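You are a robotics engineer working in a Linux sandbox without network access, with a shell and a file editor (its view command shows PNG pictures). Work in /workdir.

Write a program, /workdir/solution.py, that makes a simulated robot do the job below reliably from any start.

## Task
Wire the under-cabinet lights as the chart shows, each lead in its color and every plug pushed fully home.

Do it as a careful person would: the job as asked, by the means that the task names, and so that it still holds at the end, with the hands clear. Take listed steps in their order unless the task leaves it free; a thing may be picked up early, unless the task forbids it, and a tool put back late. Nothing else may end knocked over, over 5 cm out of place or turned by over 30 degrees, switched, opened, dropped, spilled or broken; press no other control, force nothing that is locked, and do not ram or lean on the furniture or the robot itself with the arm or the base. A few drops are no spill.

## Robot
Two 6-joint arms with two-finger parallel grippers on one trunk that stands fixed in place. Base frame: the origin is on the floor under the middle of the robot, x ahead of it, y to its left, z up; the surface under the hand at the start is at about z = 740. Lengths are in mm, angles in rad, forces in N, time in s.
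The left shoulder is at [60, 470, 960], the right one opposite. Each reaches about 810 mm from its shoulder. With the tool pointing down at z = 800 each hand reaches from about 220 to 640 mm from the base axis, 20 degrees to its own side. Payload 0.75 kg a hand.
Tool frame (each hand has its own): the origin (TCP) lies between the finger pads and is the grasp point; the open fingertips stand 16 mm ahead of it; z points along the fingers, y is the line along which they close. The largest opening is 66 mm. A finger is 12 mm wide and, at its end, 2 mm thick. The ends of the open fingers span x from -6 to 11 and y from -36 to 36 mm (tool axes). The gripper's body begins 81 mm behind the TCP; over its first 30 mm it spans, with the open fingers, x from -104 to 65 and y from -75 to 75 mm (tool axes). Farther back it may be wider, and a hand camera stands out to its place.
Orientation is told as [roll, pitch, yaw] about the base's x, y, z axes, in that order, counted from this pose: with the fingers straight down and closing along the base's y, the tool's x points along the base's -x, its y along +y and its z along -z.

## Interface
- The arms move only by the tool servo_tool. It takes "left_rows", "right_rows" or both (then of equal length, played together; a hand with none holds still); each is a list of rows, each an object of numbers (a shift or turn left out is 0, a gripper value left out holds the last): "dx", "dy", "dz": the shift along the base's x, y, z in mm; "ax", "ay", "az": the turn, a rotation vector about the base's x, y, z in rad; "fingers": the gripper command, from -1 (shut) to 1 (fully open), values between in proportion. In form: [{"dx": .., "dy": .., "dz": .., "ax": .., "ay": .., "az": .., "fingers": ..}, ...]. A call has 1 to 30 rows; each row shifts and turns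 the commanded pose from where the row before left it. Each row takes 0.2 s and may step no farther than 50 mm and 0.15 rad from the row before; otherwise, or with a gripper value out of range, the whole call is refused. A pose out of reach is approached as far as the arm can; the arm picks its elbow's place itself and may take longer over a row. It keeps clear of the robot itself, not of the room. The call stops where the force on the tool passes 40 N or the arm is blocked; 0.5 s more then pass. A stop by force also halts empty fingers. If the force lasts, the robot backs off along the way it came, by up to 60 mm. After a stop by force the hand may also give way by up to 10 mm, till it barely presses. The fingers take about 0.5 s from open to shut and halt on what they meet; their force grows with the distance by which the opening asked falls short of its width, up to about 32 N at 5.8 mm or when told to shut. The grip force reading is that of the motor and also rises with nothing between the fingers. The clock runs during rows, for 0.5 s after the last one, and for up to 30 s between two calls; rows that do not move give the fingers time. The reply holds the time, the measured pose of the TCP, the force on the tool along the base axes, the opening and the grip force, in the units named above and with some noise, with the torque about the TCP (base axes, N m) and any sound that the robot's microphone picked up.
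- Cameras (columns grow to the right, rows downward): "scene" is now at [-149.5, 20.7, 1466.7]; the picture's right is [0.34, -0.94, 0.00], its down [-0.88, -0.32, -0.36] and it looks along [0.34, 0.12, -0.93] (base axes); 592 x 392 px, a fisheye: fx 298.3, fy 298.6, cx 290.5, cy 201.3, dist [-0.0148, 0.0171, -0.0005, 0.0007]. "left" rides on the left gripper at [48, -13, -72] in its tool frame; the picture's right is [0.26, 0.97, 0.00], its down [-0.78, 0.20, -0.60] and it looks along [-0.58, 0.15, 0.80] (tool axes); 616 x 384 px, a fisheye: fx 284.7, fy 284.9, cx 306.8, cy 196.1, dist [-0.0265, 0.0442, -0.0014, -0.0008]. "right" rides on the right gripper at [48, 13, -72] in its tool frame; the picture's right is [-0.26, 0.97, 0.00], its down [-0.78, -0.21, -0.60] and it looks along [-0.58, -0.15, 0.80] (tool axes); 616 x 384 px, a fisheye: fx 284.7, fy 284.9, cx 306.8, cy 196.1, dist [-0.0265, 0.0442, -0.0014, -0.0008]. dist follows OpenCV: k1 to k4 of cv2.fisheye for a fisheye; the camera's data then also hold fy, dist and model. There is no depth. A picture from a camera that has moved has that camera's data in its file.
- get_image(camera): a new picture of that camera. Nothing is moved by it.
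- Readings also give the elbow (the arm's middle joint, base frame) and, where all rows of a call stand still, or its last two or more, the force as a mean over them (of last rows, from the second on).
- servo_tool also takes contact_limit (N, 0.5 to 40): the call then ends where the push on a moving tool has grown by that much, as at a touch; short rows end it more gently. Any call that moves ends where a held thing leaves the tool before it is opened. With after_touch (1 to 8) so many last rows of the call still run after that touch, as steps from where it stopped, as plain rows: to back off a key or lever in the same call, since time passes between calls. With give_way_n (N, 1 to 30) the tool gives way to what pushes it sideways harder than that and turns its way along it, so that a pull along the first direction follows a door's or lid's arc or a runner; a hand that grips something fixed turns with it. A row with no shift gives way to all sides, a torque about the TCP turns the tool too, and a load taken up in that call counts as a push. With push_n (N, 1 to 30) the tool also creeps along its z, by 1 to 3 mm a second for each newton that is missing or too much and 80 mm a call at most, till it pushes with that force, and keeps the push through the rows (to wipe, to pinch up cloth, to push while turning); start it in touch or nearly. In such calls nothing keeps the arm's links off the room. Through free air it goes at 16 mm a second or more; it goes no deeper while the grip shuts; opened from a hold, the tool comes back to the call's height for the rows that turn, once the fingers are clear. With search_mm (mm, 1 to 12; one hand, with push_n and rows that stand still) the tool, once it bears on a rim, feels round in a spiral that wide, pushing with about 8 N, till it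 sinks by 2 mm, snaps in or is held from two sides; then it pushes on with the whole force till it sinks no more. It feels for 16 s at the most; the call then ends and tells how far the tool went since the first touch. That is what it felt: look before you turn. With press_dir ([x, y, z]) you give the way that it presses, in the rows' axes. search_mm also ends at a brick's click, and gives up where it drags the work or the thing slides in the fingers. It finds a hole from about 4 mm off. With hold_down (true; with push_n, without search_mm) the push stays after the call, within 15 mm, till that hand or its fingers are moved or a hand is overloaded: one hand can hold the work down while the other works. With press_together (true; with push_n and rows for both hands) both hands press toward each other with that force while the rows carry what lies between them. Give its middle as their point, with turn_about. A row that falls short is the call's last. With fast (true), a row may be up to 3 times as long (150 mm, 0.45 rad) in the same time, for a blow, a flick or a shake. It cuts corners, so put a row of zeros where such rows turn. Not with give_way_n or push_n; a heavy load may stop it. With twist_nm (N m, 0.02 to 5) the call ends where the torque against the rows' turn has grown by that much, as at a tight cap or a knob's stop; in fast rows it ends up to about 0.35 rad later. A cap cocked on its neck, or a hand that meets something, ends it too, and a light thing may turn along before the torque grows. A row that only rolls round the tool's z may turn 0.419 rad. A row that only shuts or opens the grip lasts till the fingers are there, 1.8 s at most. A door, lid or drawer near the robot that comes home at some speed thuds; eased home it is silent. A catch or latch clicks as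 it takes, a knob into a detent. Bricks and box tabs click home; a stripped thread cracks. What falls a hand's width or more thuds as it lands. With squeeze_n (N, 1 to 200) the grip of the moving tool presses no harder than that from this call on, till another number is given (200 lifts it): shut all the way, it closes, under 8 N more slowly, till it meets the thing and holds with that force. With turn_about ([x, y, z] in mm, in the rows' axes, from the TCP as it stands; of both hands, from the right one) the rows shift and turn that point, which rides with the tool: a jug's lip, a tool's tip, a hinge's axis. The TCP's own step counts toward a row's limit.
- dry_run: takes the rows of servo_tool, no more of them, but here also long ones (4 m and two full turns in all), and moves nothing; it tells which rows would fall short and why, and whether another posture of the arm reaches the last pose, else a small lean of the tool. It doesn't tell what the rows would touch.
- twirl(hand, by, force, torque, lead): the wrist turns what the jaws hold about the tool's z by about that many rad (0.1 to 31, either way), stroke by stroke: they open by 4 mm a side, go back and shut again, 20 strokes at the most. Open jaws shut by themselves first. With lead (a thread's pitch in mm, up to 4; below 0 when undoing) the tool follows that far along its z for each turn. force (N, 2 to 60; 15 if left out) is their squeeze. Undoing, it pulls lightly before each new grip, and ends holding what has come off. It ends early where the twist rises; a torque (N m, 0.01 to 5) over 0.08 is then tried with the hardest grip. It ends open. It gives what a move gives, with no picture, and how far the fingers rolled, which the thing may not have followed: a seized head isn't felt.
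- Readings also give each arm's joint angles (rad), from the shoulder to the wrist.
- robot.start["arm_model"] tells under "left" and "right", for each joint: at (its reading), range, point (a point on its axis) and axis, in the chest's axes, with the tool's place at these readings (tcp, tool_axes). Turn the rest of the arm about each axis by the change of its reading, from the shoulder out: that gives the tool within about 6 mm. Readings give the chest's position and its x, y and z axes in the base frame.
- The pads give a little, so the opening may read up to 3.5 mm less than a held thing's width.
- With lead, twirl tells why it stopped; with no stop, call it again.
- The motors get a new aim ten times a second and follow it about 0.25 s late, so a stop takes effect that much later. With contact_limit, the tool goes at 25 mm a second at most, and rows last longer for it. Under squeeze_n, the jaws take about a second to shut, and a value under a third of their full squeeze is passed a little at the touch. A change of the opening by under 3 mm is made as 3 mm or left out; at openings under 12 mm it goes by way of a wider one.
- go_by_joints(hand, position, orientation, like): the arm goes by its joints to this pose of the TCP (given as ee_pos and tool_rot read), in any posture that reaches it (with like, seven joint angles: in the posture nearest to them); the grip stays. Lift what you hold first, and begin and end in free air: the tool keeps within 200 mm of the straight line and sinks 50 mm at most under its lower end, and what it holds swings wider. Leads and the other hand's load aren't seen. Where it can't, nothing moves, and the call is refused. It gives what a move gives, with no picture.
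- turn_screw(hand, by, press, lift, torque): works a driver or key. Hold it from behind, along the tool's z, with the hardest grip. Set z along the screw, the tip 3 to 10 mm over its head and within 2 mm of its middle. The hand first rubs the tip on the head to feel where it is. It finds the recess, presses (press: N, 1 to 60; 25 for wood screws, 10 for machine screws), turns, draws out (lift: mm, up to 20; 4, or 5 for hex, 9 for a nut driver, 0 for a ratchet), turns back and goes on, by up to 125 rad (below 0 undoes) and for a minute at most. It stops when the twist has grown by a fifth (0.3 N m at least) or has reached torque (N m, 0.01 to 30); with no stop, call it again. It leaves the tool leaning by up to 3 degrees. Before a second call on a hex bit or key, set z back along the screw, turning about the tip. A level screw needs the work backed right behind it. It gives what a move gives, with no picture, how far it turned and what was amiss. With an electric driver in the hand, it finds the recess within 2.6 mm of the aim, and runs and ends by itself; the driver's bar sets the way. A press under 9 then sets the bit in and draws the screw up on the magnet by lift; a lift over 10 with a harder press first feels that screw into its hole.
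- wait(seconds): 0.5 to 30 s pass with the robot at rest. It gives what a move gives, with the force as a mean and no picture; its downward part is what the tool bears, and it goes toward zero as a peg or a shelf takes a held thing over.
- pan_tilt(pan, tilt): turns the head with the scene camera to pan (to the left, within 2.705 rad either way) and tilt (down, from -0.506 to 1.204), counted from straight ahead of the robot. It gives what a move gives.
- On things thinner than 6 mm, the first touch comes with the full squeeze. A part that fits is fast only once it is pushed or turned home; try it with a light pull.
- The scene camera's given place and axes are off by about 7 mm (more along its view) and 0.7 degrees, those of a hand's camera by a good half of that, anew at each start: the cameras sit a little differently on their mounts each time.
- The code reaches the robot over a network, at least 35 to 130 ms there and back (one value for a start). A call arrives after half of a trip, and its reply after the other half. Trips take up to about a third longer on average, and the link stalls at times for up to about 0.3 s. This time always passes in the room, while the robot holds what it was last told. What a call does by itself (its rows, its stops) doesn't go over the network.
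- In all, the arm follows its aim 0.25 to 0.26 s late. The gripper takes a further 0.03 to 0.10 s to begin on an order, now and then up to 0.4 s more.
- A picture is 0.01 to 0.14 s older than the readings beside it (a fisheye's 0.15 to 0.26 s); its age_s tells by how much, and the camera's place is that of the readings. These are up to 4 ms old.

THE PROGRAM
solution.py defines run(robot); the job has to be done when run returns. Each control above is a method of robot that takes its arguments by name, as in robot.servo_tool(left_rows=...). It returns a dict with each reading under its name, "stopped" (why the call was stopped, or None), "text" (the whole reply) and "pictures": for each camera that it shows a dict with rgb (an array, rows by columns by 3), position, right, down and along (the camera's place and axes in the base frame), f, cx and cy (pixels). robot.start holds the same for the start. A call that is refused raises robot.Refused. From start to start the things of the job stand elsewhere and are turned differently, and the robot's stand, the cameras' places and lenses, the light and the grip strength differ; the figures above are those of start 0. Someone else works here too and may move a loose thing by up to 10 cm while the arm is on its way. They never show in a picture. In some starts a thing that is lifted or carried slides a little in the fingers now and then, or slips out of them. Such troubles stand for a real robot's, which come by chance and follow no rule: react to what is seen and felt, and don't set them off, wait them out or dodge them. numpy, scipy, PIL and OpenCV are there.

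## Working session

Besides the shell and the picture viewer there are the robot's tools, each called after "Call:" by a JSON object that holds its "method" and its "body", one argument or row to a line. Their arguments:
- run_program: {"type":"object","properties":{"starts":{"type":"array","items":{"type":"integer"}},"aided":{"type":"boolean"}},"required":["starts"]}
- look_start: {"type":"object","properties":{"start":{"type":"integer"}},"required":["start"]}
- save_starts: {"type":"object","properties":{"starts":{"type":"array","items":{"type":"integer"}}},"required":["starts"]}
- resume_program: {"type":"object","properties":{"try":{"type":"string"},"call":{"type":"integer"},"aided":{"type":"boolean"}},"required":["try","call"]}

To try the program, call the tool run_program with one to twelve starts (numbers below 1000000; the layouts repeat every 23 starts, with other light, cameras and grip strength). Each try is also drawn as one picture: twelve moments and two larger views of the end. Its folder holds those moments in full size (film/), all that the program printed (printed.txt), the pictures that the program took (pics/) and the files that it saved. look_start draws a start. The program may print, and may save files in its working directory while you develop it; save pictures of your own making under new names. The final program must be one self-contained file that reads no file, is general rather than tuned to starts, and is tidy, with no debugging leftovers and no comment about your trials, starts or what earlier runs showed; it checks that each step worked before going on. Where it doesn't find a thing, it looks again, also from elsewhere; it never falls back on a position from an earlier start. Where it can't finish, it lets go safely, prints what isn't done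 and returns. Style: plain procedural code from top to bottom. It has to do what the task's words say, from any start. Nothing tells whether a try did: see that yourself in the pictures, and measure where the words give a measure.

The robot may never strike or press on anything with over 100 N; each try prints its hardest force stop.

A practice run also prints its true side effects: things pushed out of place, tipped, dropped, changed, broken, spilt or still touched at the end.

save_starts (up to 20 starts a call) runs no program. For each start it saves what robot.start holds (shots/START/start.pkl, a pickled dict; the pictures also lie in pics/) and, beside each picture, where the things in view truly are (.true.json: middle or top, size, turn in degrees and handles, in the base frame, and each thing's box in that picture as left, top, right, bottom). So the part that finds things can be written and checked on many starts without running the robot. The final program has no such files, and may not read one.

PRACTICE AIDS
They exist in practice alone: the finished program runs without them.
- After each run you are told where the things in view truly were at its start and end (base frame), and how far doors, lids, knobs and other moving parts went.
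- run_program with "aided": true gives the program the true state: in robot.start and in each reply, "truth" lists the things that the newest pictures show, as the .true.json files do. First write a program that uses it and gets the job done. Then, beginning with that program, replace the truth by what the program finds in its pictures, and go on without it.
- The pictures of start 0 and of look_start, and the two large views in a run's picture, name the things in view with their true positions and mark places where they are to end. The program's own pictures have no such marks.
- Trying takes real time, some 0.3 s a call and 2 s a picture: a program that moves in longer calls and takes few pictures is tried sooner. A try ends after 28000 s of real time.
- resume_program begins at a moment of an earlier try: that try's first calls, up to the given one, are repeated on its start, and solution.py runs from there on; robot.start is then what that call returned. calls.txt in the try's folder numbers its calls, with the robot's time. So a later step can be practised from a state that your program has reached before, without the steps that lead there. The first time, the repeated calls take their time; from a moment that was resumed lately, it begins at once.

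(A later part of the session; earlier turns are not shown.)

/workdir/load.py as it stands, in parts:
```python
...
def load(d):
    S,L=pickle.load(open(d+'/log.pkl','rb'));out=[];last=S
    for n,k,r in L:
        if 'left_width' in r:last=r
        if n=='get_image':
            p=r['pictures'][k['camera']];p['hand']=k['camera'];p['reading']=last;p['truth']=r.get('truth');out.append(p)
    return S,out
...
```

Call:
{"method": "run_program", "body": {
  "starts": [9201,9204,9205,9207,9210,9215,9216,9218,9219,9221,9222,9213]
}}

```text
start 9201: the program ran to its end; ended at 626 s after 614 calls; force stops 0; side effects: none; picture: runs/030_start9201/film.png
truly, at the start (base frame, mm): black lead middle [324.0, 355.0, 743.0]; black plug middle [424.0, 413.0, 747.0], turned -82.0 degrees; black plug middle [429.0, 323.0, 747.0], turned -82.0 degrees; black lead middle [260.0, 193.0, 743.0]; black plug middle [348.0, 270.0, 747.0], turned -70.0 degrees; black plug middle [365.0, 180.0, 747.0], turned -70.0 degrees; white lead middle [314.0, 16.0, 743.0]; white plug middle [379.0, 108.0, 747.0], turned -58.0 degrees; white plug middle [423.0, 30.0, 747.0], turned -58.0 degrees; white lead middle [294.0, -96.0, 744.0]; white plug middle [387.0, -23.0, 747.0], turned -74.0 degrees; white plug middle [396.0, -114.0, 747.0], turned -70.0 degrees; white lead middle [318.0, -178.0, 744.0]; white plug middle [433.0, -173.0, 747.0], turned -106.0 degrees; white plug middle [396.0, -254.0, 747.0], turned -111.0 degrees
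truly, at the end (base frame, mm): black lead middle [374.0, 337.0, 756.0]; black plug middle [476.0, 385.0, 772.0], turned -90.0 degrees; black plug middle [476.0, 295.0, 772.0], turned -90.0 degrees; black lead middle [383.0, 164.0, 758.0]; black plug middle [476.0, 255.0, 772.0], turned -90.0 degrees; black plug middle [476.0, 76.0, 772.0], turned -90.0 degrees; white lead middle [378.0, 98.0, 756.0]; white plug middle [476.0, 165.0, 772.0], turned -90.0 degrees; white plug middle [476.0, 32.0, 772.0], turned -90.0 degrees; white lead middle [395.0, -55.0, 758.0]; white plug middle [476.0, -2.0, 772.0], turned -90.0 degrees; white plug middle [476.0, -130.0, 772.0], turned -91.0 degrees; white lead middle [387.0, -138.0, 758.0]; white plug middle [476.0, -36.0, 772.0], turned -90.0 degrees; white plug middle [476.0, -235.0, 772.0], turned -90.0 degrees; wiring chart middle [741.0, -4.0, 873.0], turned -83.0 degrees
All ten plugs are in.

start 9204: the program ran to its end; ended at 901 s after 764 calls; force stops 0; side effects: none; picture: runs/030_start9204/film.png
truly, at the start (base frame, mm): black lead middle [256.0, 245.0, 741.0]; black plug middle [356.0, 302.0, 747.0], turned -83.0 degrees; black plug middle [360.0, 212.0, 747.0], turned -83.0 degrees; black lead middle [267.0, 72.0, 742.0]; black plug middle [379.0, 105.0, 747.0], turned -95.0 degrees; black plug middle [357.0, 16.0, 747.0], turned -95.0 degrees; white lead middle [385.0, 102.0, 743.0]; white plug middle [481.0, 161.0, 747.0], turned -82.0 degrees; white plug middle [490.0, 72.0, 747.0], turned -82.0 degrees; white lead middle [373.0, -79.0, 743.0]; white plug middle [429.0, 21.0, 747.0], turned -51.0 degrees; white plug middle [477.0, -55.0, 747.0], turned -51.0 degrees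; white lead middle [385.0, -208.0, 743.0]; white plug middle [491.0, -165.0, 747.0], turned -91.0 degrees; white plug middle [484.0, -255.0, 747.0], turned -91.0 degrees
truly, at the end (base frame, mm): black lead middle [424.0, 289.0, 756.0]; black plug middle [526.0, 335.0, 772.0], turned -90.0 degrees; black plug middle [526.0, 245.0, 772.0], turned -90.0 degrees; black lead middle [433.0, 114.0, 758.0]; black plug middle [526.0, 205.0, 772.0], turned -90.0 degrees; black plug middle [526.0, 26.0, 772.0], turned -90.0 degrees; white lead middle [428.0, 49.0, 756.0]; white plug middle [526.0, 115.0, 772.0], turned -90.0 degrees; white plug middle [526.0, -18.0, 772.0], turned -91.0 degrees; white lead middle [428.0, -117.0, 756.0]; white plug middle [526.0, -52.0, 772.0], turned -89.0 degrees; white plug middle [526.0, -180.0, 772.0], turned -90.0 degrees; white lead middle [436.0, -185.0, 755.0]; white plug middle [526.0, -86.0, 772.0], turned -90.0 degrees; white plug middle [526.0, -285.0, 772.0], turned -90.0 degrees; wiring chart middle [758.0, -78.0, 873.0], turned -90.0 degrees
All ten plugs are in.

start 9205: the program ran to its end; ended at 688 s after 584 calls; force stops 0; side effects: none; picture: runs/030_start9205/film.png
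truly, at the start (base frame, mm): black lead middle [253.0, 390.0, 743.0]; black plug middle [345.0, 460.0, 747.0], turned -75.0 degrees; black plug middle [361.0, 371.0, 747.0], turned -75.0 degrees; black lead middle [267.0, 290.0, 743.0]; black plug middle [384.0, 293.0, 747.0], turned -110.0 degrees; black plug middle [340.0, 213.0, 747.0], turned -110.0 degrees; white lead middle [328.0, 193.0, 743.0]; white plug middle [439.0, 179.0, 747.0], turned -120.0 degrees; white plug middle [391.0, 104.0, 747.0], turned -120.0 degrees; white lead middle [285.0, -33.0, 743.0]; white plug middle [367.0, 48.0, 747.0], turned -68.0 degrees; white plug middle [392.0, -39.0, 747.0], turned -68.0 degrees; white lead middle [258.0, -155.0, 743.0]; white plug middle [356.0, -96.0, 747.0], turned -82.0 degrees; white plug middle [363.0, -185.0, 747.0], turned -82.0 degrees
truly, at the end (base frame, mm): black lead middle [374.0, 388.0, 756.0]; black plug middle [476.0, 435.0, 772.0], turned -90.0 degrees; black plug middle [476.0, 345.0, 772.0], turned -90.0 degrees; black lead middle [383.0, 214.0, 758.0]; black plug middle [476.0, 305.0, 772.0], turned -90.0 degrees; black plug middle [476.0, 126.0, 772.0], turned -90.0 degrees; white lead middle [379.0, 149.0, 756.0]; white plug middle [476.0, 215.0, 772.0], turned -90.0 degrees; white plug middle [476.0, 82.0, 772.0], turned -90.0 degrees; white lead middle [378.0, -16.0, 756.0]; white plug middle [476.0, 48.0, 772.0], turned -90.0 degrees; white plug middle [476.0, -80.0, 772.0], turned -90.0 degrees; white lead middle [385.0, -86.0, 759.0]; white plug middle [476.0, 14.0, 772.0], turned -90.0 degrees; white plug middle [476.0, -185.0, 772.0], turned -90.0 degrees; wiring chart middle [747.0, 63.0, 873.0], turned -90.0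 degrees
All ten plugs are in.

start 9207: the program ran to its end; ended at 630 s after 558 calls; force stops 0; side effects: none; picture: runs/030_start9207/film.png
truly, at the start (base frame, mm): black lead middle [247.0, 239.0, 743.0]; black plug middle [338.0, 311.0, 747.0], turned -74.0 degrees; black plug middle [356.0, 222.0, 747.0], turned -74.0 degrees; black lead middle [312.0, 36.0, 743.0]; black plug middle [415.0, 92.0, 747.0], turned -83.0 degrees; black plug middle [412.0, 1.0, 747.0], turned -83.0 degrees; white lead middle [284.0, -63.0, 743.0]; white plug middle [396.0, -74.0, 747.0], turned -119.0 degrees; white plug middle [350.0, -151.0, 747.0], turned -119.0 degrees; white lead middle [322.0, -167.0, 743.0]; white plug middle [433.0, -138.0, 747.0], turned -98.0 degrees; white plug middle [411.0, -226.0, 747.0], turned -98.0 degrees; white lead middle [330.0, -345.0, 743.0]; white plug middle [421.0, -275.0, 747.0], turned -75.0 degrees; white plug middle [439.0, -363.0, 747.0], turned -75.0 degrees
truly, at the end (base frame, mm): black lead middle [374.0, 237.0, 756.0]; black plug middle [476.0, 285.0, 772.0], turned -90.0 degrees; black plug middle [476.0, 195.0, 772.0], turned -90.0 degrees; black lead middle [384.0, 64.0, 756.0]; black plug middle [476.0, 155.0, 772.0], turned -90.0 degrees; black plug middle [476.0, -24.0, 772.0], turned -91.0 degrees; white lead middle [378.0, -1.0, 756.0]; white plug middle [476.0, 65.0, 772.0], turned -90.0 degrees; white plug middle [476.0, -68.0, 772.0], turned -90.0 degrees; white lead middle [378.0, -168.0, 756.0]; white plug middle [476.0, -102.0, 772.0], turned -90.0 degrees; white plug middle [476.0, -230.0, 772.0], turned -90.0 degrees; white lead middle [385.0, -236.0, 759.0]; white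 plug middle [476.0, -136.0, 772.0], turned -90.0 degrees; white plug middle [476.0, -335.0, 772.0], turned -90.0 degrees; wiring chart middle [726.0, 26.0, 873.0], turned -79.0 degrees
All ten plugs are in.

start 9210: the program ran to its end; ended at 755 s after 680 calls; force stops 1, the hardest at 40 N; side effects: none; picture: runs/030_start9210/film.png
truly, at the start (base frame, mm): black lead middle [301.0, 270.0, 743.0]; black plug middle [399.0, 332.0, 747.0], turned -80.0 degrees; black plug middle [408.0, 243.0, 747.0], turned -80.0 degrees; black lead middle [343.0, 60.0, 743.0]; black plug middle [460.0, 70.0, 747.0], turned -106.0 degrees; black plug middle [421.0, -12.0, 747.0], turned -106.0 degrees; white lead middle [383.0, -48.0, 743.0]; white plug middle [478.0, 13.0, 747.0], turned -81.0 degrees; white plug middle [489.0, -76.0, 747.0], turned -81.0 degrees; white lead middle [327.0, -182.0, 743.0]; white plug middle [434.0, -138.0, 747.0], turned -90.0 degrees; white plug middle [424.0, -228.0, 747.0], turned -90.0 degrees; white lead middle [313.0, -240.0, 744.0]; white plug middle [415.0, -188.0, 747.0], turned -86.0 degrees; white plug middle [416.0, -278.0, 747.0], turned -86.0 degrees
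truly, at the end (base frame, mm): black lead middle [424.0, 237.0, 756.0]; black plug middle [526.0, 285.0, 772.0], turned -90.0 degrees; black plug middle [526.0, 195.0, 772.0], turned -90.0 degrees; black lead middle [433.0, 65.0, 756.0]; black plug middle [526.0, 155.0, 772.0], turned -90.0 degrees; black plug middle [525.0, -23.0, 772.0], turned -93.0 degrees; white lead middle [428.0, 0.0, 756.0]; white plug middle [526.0, 65.0, 772.0], turned -90.0 degrees; white plug middle [526.0, -68.0, 772.0], turned -90.0 degrees; white lead middle [428.0, -167.0, 756.0]; white plug middle [526.0, -102.0, 772.0], turned -90.0 degrees; white plug middle [526.0, -230.0, 772.0], turned -90.0 degrees; white lead middle [435.0, -236.0, 759.0]; white plug middle [526.0, -136.0, 772.0], turned -90.0 degrees; white plug middle [526.0, -335.0, 772.0], turned -90.0 degrees; wiring chart middle [755.0, 14.0, 873.0], turned -91.0 degrees
All ten plugs are in.

start 9215: the program ran to its end; ended at 745 s after 654 calls; force stops 1, the hardest at 40 N; side effects: none; picture: runs/030_start9215/film.png
truly, at the start (base frame, mm): black lead middle [262.0, 401.0, 742.0]; black plug middle [354.0, 469.0, 747.0], turned -76.0 degrees; black plug middle [369.0, 380.0, 747.0], turned -76.0 degrees; black lead middle [372.0, 331.0, 743.0]; black plug middle [478.0, 387.0, 747.0], turned -87.0 degrees; black plug middle [468.0, 296.0, 747.0], turned -87.0 degrees; white lead middle [341.0, 104.0, 744.0]; white plug middle [444.0, 160.0, 747.0], turned -81.0 degrees; white plug middle [441.0, 71.0, 747.0], turned -83.0 degrees; white lead middle [334.0, 105.0, 746.0]; white plug middle [449.0, 120.0, 747.0], turned -104.0 degrees; white plug middle [415.0, 35.0, 747.0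], turned -104.0 degrees; white lead middle [266.0, -140.0, 742.0]; white plug middle [370.0, -92.0, 747.0], turned -88.0 degrees; white plug middle [368.0, -182.0, 747.0], turned -88.0 degrees
truly, at the end (base frame, mm): black lead middle [424.0, 388.0, 756.0]; black plug middle [526.0, 435.0, 772.0], turned -90.0 degrees; black plug middle [526.0, 345.0, 772.0], turned -90.0 degrees; black lead middle [433.0, 210.0, 758.0]; black plug middle [526.0, 305.0, 772.0], turned -90.0 degrees; black plug middle [526.0, 126.0, 772.0], turned -90.0 degrees; white lead middle [428.0, 148.0, 756.0]; white plug middle [526.0, 215.0, 772.0], turned -90.0 degrees; white plug middle [526.0, 82.0, 772.0], turned -90.0 degrees; white lead middle [428.0, -16.0, 756.0]; white plug middle [526.0, 48.0, 772.0], turned -90.0 degrees; white plug middle [526.0, -80.0, 772.0], turned -90.0 degrees; white lead middle [435.0, -86.0, 755.0]; white plug middle [526.0, 14.0, 772.0], turned -89.0 degrees; white plug middle [526.0, -185.0, 772.0], turned -90.0 degrees; wiring chart middle [773.0, 98.0, 873.0], turned -91.0 degrees
All ten plugs are in.

start 9216: the program ran to its end; ended at 907 s after 786 calls; force stops 0; side effects: none; picture: runs/030_start9216/film.png
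truly, at the start (base frame, mm): black lead middle [301.0, 317.0, 743.0]; black plug middle [400.0, 377.0, 747.0], turned -82.0 degrees; black plug middle [406.0, 286.0, 747.0], turned -82.0 degrees; black lead middle [304.0, 198.0, 743.0]; black plug middle [420.0, 192.0, 747.0], turned -114.0 degrees; black plug middle [370.0, 116.0, 747.0], turned -114.0 degrees; white lead middle [348.0, 54.0, 743.0]; white plug middle [444.0, 112.0, 747.0], turned -81.0 degrees; white plug middle [453.0, 23.0, 747.0], turned -82.0 degrees; white lead middle [336.0, 25.0, 744.0]; white plug middle [447.0, 57.0, 747.0], turned -96.0 degrees; white plug middle [427.0, -32.0, 747.0], turned -96.0 degrees; white lead middle [287.0, -151.0, 743.0]; white plug middle [396.0, -113.0, 747.0], turned -94.0 degrees; white plug middle [384.0, -203.0, 747.0], turned -94.0 degrees
truly, at the end (base frame, mm): black lead middle [424.0, 287.0, 758.0]; black plug middle [526.0, 335.0, 772.0], turned -90.0 degrees; black plug middle [526.0, 245.0, 772.0], turned -90.0 degrees; black lead middle [433.0, 114.0, 758.0]; black plug middle [526.0, 205.0, 772.0], turned -90.0 degrees; black plug middle [526.0, 26.0, 772.0], turned -90.0 degrees; white lead middle [428.0, 48.0, 755.0]; white plug middle [526.0, 115.0, 772.0], turned -90.0 degrees; white plug middle [526.0, -18.0, 772.0], turned -90.0 degrees; white lead middle [428.0, -118.0, 756.0]; white plug middle [526.0, -52.0, 772.0], turned -90.0 degrees; white plug middle [526.0, -180.0, 772.0], turned -90.0 degrees; white lead middle [435.0, -189.0, 759.0]; white plug middle [526.0, -86.0, 772.0], turned -90.0 degrees; white plug middle [526.0, -285.0, 772.0], turned -90.0 degrees; wiring chart middle [750.0, 75.0, 873.0], turned -84.0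 degrees
All ten plugs are in.

start 9218: the program ran to its end; ended at 744 s after 678 calls; force stops 1, the hardest at 40 N; side effects: none; picture: runs/030_start9218/film.png
truly, at the start (base frame, mm): black lead middle [285.0, 305.0, 743.0]; black plug middle [401.0, 312.0, 747.0], turned -109.0 degrees; black plug middle [365.0, 229.0, 747.0], turned -109.0 degrees; black lead middle [318.0, 86.0, 744.0]; black plug middle [390.0, 178.0, 747.0], turned -60.0 degrees; black plug middle [423.0, 93.0, 747.0], turned -59.0 degrees; white lead middle [312.0, -22.0, 745.0]; white plug middle [375.0, 14.0, 747.0], turned -64.0 degrees; white plug middle [411.0, -69.0, 747.0], turned -64.0 degrees; white lead middle [260.0, -184.0, 743.0]; white plug middle [338.0, -100.0, 747.0], turned -65.0 degrees; white plug middle [367.0, -186.0, 747.0], turned -65.0 degrees; white lead middle [237.0, -336.0, 743.0]; white plug middle [329.0, -268.0, 747.0], turned -77.0 degrees; white plug middle [345.0, -357.0, 747.0], turned -77.0 degrees; wiring chart middle [706.0, -71.0, 873.0], turned -90.0 degrees
truly, at the end (base frame, mm): black lead middle [374.0, 238.0, 756.0]; black plug middle [476.0, 285.0, 772.0], turned -90.0 degrees; black plug middle [476.0, 195.0, 772.0], turned -90.0 degrees; black lead middle [384.0, 64.0, 756.0]; black plug middle [476.0, 155.0, 772.0], turned -90.0 degrees; black plug middle [476.0, -24.0, 772.0], turned -90.0 degrees; white lead middle [407.0, 40.0, 764.0]; white plug middle [475.0, 65.0, 773.0], turned -90.0 degrees; white plug middle [475.0, -67.0, 772.0], turned -92.0 degrees; white lead middle [378.0, -167.0, 756.0]; white plug middle [476.0, -102.0, 772.0], turned -90.0 degrees; white plug middle [476.0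, -230.0, 772.0], turned -90.0 degrees; white lead middle [385.0, -236.0, 759.0]; white plug middle [476.0, -136.0, 772.0], turned -90.0 degrees; white plug middle [476.0, -335.0, 772.0], turned -90.0 degrees; wiring chart middle [706.0, -71.0, 873.0], turned -90.0 degrees
All ten plugs are in.

start 9219: the program ran to its end; ended at 773 s after 675 calls; force stops 1, the hardest at 40 N; side effects: none; picture: runs/030_start9219/film.png
truly, at the start (base frame, mm): black lead middle [237.0, 188.0, 737.0]; black plug middle [340.0, 240.0, 747.0], turned -86.0 degrees; black plug middle [339.0, 150.0, 747.0], turned -86.0 degrees; black lead middle [355.0, 177.0, 743.0]; black plug middle [474.0, 182.0, 747.0], turned -112.0 degrees; black plug middle [427.0, 104.0, 747.0], turned -112.0 degrees; white lead middle [307.0, -26.0, 743.0]; white plug middle [418.0, -6.0, 747.0], turned -103.0 degrees; white plug middle [394.0, -92.0, 747.0], turned -103.0 degrees; white lead middle [383.0, -53.0, 743.0]; white plug middle [496.0, -33.0, 747.0], turned -103.0 degrees; white plug middle [467.0, -119.0, 747.0], turned -103.0 degrees; white lead middle [269.0, -211.0, 742.0]; white plug middle [363.0, -145.0, 747.0], turned -78.0 degrees; white plug middle [377.0, -234.0, 747.0], turned -78.0 degrees
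truly, at the end (base frame, mm): black lead middle [424.0, 239.0, 756.0]; black plug middle [526.0, 285.0, 772.0], turned -90.0 degrees; black plug middle [526.0, 195.0, 772.0], turned -90.0 degrees; black lead middle [434.0, 62.0, 756.0]; black plug middle [526.0, 155.0, 772.0], turned -90.0 degrees; black plug middle [526.0, -24.0, 772.0], turned -91.0 degrees; white lead middle [428.0, -2.0, 756.0]; white plug middle [526.0, 65.0, 772.0], turned -90.0 degrees; white plug middle [526.0, -68.0, 772.0], turned -90.0 degrees; white lead middle [428.0, -167.0, 756.0]; white plug middle [526.0, -102.0, 772.0], turned -90.0 degrees; white plug middle [526.0, -230.0, 772.0], turned -90.0 degrees; white lead middle [435.0, -235.0, 759.0]; white plug middle [526.0, -136.0, 772.0], turned -90.0 degrees; white plug middle [526.0, -335.0, 772.0], turned -90.0 degrees; wiring chart middle [738.0, -141.0, 873.0], turned -92.0 degrees
All ten plugs are in.

start 9221: the program ran to its end; ended at 635 s after 599 calls; force stops 0; side effects: none; picture: runs/030_start9221/film.png
truly, at the start (base frame, mm): black lead middle [293.0, 274.0, 744.0]; black plug middle [384.0, 345.0, 747.0], turned -75.0 degrees; black plug middle [402.0, 257.0, 747.0], turned -73.0 degrees; black lead middle [369.0, 224.0, 743.0]; black plug middle [468.0, 286.0, 747.0], turned -79.0 degrees; black plug middle [470.0, 195.0, 747.0], turned -81.0 degrees; white lead middle [341.0, 54.0, 743.0]; white plug middle [411.0, 142.0, 747.0], turned -63.0 degrees; white plug middle [450.0, 60.0, 747.0], turned -62.0 degrees; white lead middle [316.0, 24.0, 744.0]; white plug middle [430.0, 8.0, 747.0], turned -119.0 degrees; white plug middle [377.0, -65.0, 747.0], turned -119.0 degrees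; white lead middle [357.0, -250.0, 743.0]; white plug middle [443.0, -174.0, 747.0], turned -72.0 degrees; white plug middle [467.0, -261.0, 747.0], turned -72.0 degrees
truly, at the end (base frame, mm): black lead middle [424.0, 339.0, 756.0]; black plug middle [526.0, 385.0, 772.0], turned -90.0 degrees; black plug middle [526.0, 295.0, 772.0], turned -90.0 degrees; black lead middle [433.0, 165.0, 758.0]; black plug middle [526.0, 255.0, 772.0], turned -90.0 degrees; black plug middle [526.0, 76.0, 772.0], turned -90.0 degrees; white lead middle [428.0, 98.0, 756.0]; white plug middle [526.0, 165.0, 772.0], turned -90.0 degrees; white plug middle [526.0, 32.0, 772.0], turned -91.0 degrees; white lead middle [428.0, -67.0, 756.0]; white plug middle [526.0, -2.0, 772.0], turned -89.0 degrees; white plug middle [526.0, -130.0, 772.0], turned -90.0 degrees; white lead middle [435.0, -136.0, 758.0]; white plug middle [526.0, -36.0, 772.0], turned -89.0 degrees; white plug middle [526.0, -235.0, 772.0], turned -90.0 degrees; wiring chart middle [791.0, 25.0, 873.0], turned -94.0 degrees
All ten plugs are in.

start 9222: the program ran to its end; ended at 689 s after 659 calls; force stops 0; side effects: none; picture: runs/030_start9222/film.png
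truly, at the start (base frame, mm): black lead middle [369.0, 255.0, 743.0]; black plug middle [482.0, 276.0, 747.0], turned -101.0 degrees; black plug middle [458.0, 189.0, 747.0], turned -101.0 degrees; black lead middle [273.0, 145.0, 742.0]; black plug middle [379.0, 195.0, 747.0], turned -86.0 degrees; black plug middle [370.0, 105.0, 747.0], turned -86.0 degrees; white lead middle [307.0, -46.0, 743.0]; white plug middle [409.0, 1.0, 747.0], turned -88.0 degrees; white plug middle [407.0, -90.0, 747.0], turned -89.0 degrees; white lead middle [387.0, -35.0, 743.0]; white plug middle [492.0, 12.0, 747.0], turned -88.0 degrees; white plug middle [485.0, -78.0, 747.0], turned -89.0 degrees; white lead middle [278.0, -228.0, 743.0]; white plug middle [383.0, -182.0, 747.0], turned -89.0 degrees; white plug middle [379.0, -272.0, 747.0], turned -89.0 degrees; wiring chart middle [772.0, -37.0, 873.0], turned -93.0 degrees
truly, at the end (base frame, mm): black lead middle [424.0, 292.0, 756.0]; black plug middle [526.0, 335.0, 772.0], turned -90.0 degrees; black plug middle [526.0, 245.0, 772.0], turned -90.0 degrees; black lead middle [433.0, 114.0, 758.0]; black plug middle [526.0, 205.0, 772.0], turned -90.0 degrees; black plug middle [526.0, 26.0, 772.0], turned -90.0 degrees; white lead middle [428.0, -116.0, 756.0]; white plug middle [526.0, -52.0, 772.0], turned -90.0 degrees; white plug middle [526.0, -180.0, 772.0], turned -90.0 degrees; white lead middle [429.0, 46.0, 756.0]; white plug middle [526.0, 115.0, 772.0], turned -90.0 degrees; white plug middle [526.0, -18.0, 772.0], turned -90.0 degrees; white lead middle [435.0, -186.0, 759.0]; white plug middle [526.0, -86.0, 772.0], turned -90.0 degrees; white plug middle [526.0, -285.0, 772.0], turned -90.0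 degrees; wiring chart middle [772.0, -37.0, 873.0], turned -93.0 degrees
All ten plugs are in.

start 9213: the program ran to its end; ended at 795 s after 743 calls; force stops 2, the hardest at 40 N; side effects: none; picture: runs/030_start9213/film.png
truly, at the start (base frame, mm): black lead middle [300.0, 298.0, 743.0]; black plug middle [402.0, 353.0, 747.0], turned -84.0 degrees; black plug middle [404.0, 262.0, 747.0], turned -84.0 degrees; black lead middle [354.0, 119.0, 743.0]; black plug middle [447.0, 191.0, 747.0], turned -74.0 degrees; black plug middle [458.0, 100.0, 747.0], turned -74.0 degrees; white lead middle [316.0, 36.0, 745.0]; white plug middle [431.0, 48.0, 747.0], turned -107.0 degrees; white plug middle [395.0, -36.0, 747.0], turned -104.0 degrees; white lead middle [295.0, -39.0, 743.0]; white plug middle [396.0, 10.0, 747.0], turned -89.0 degrees; white plug middle [397.0, -83.0, 747.0], turned -90.0 degrees; white lead middle [354.0, -135.0, 743.0]; white plug middle [464.0, -100.0, 747.0], turned -95.0 degrees; white plug middle [450.0, -189.0, 747.0], turned -95.0 degrees; wiring chart middle [734.0, 147.0, 873.0], turned -87.0 degrees
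truly, at the end (base frame, mm): black lead middle [424.0, 339.0, 756.0]; black plug middle [526.0, 385.0, 772.0], turned -90.0 degrees; black plug middle [526.0, 295.0, 772.0], turned -90.0 degrees; black lead middle [434.0, 164.0, 756.0]; black plug middle [526.0, 255.0, 772.0], turned -90.0 degrees; black plug middle [526.0, 76.0, 772.0], turned -90.0 degrees; white lead middle [428.0, 100.0, 756.0]; white plug middle [526.0, 165.0, 772.0], turned -90.0 degrees; white plug middle [526.0, 32.0, 772.0], turned -90.0 degrees; white lead middle [428.0, -68.0, 755.0]; white plug middle [526.0, -2.0, 772.0], turned -91.0 degrees; white plug middle [526.0, -130.0, 772.0], turned -90.0 degrees; white lead middle [435.0, -136.0, 759.0]; white plug middle [526.0, -36.0, 772.0], turned -90.0 degrees; white plug middle [526.0, -235.0, 772.0], turned -90.0 degrees; wiring chart middle [734.0, 147.0, 873.0], turned -87.0 degrees
All ten plugs are in.
```

```bash
cd /workdir; python3 - <<'E'
import cv2,glob,json,numpy as np,os
d='runs/030_start9218/pics/'
fs=sorted(glob.glob(d+'*.png'),key=lambda f:int(os.path.basename(f).split('_')[0]))
late=[f for f in fs[-14:]]
pick=[]
for y in (-68,65):
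    pick.append(min(late,key=lambda f:abs(json.load(open(f[:-3]+'json'))['position'][1]-y)))
first=min([f for f in fs[3:14] if 'scene' not in f],key=lambda f:abs(json.load(open(f[:-3]+'json'))['position'][1]+20))
last=min(fs[-30:-12],key=lambda f:abs(json.load(open(f[:-3]+'json'))['position'][1]-10)-json.load(open(f[:-3]+'json'))['position'][2]/3)
ims=[cv2.rotate(cv2.imread(f),cv2.ROTATE_180) for f in [first,last]+pick];print([first,last]+pick)
cv2.imwrite('v/a.png',np.vstack([np.hstack(ims[:2]),np.hstack(ims[2:])]))
E
```

```text
['runs/030_start9218/pics/009_right.png', 'runs/030_start9218/pics/645_left.png', 'runs/030_start9218/pics/709_right.png', 'runs/030_start9218/pics/716_left.png']
```

View /workdir/v/a.png

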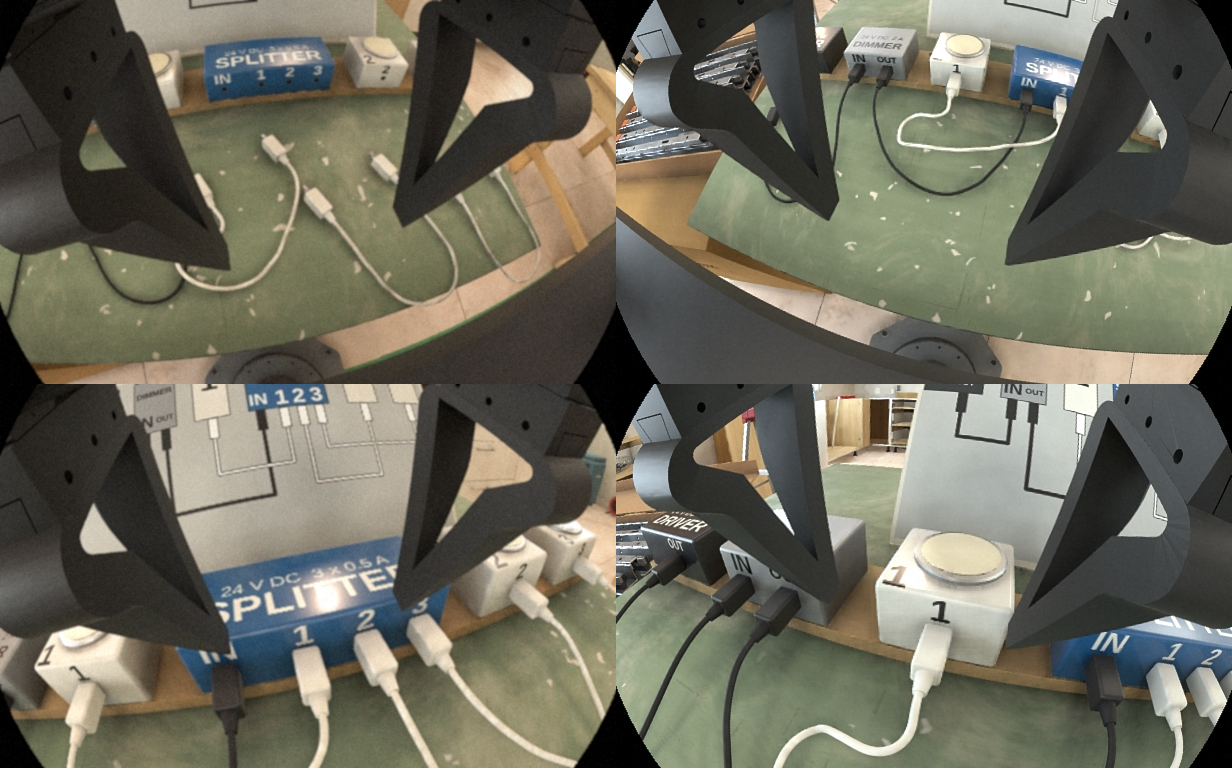

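```bash
cd /workdir && cmp solution.py final_030.py
```

```text
(no output)
```

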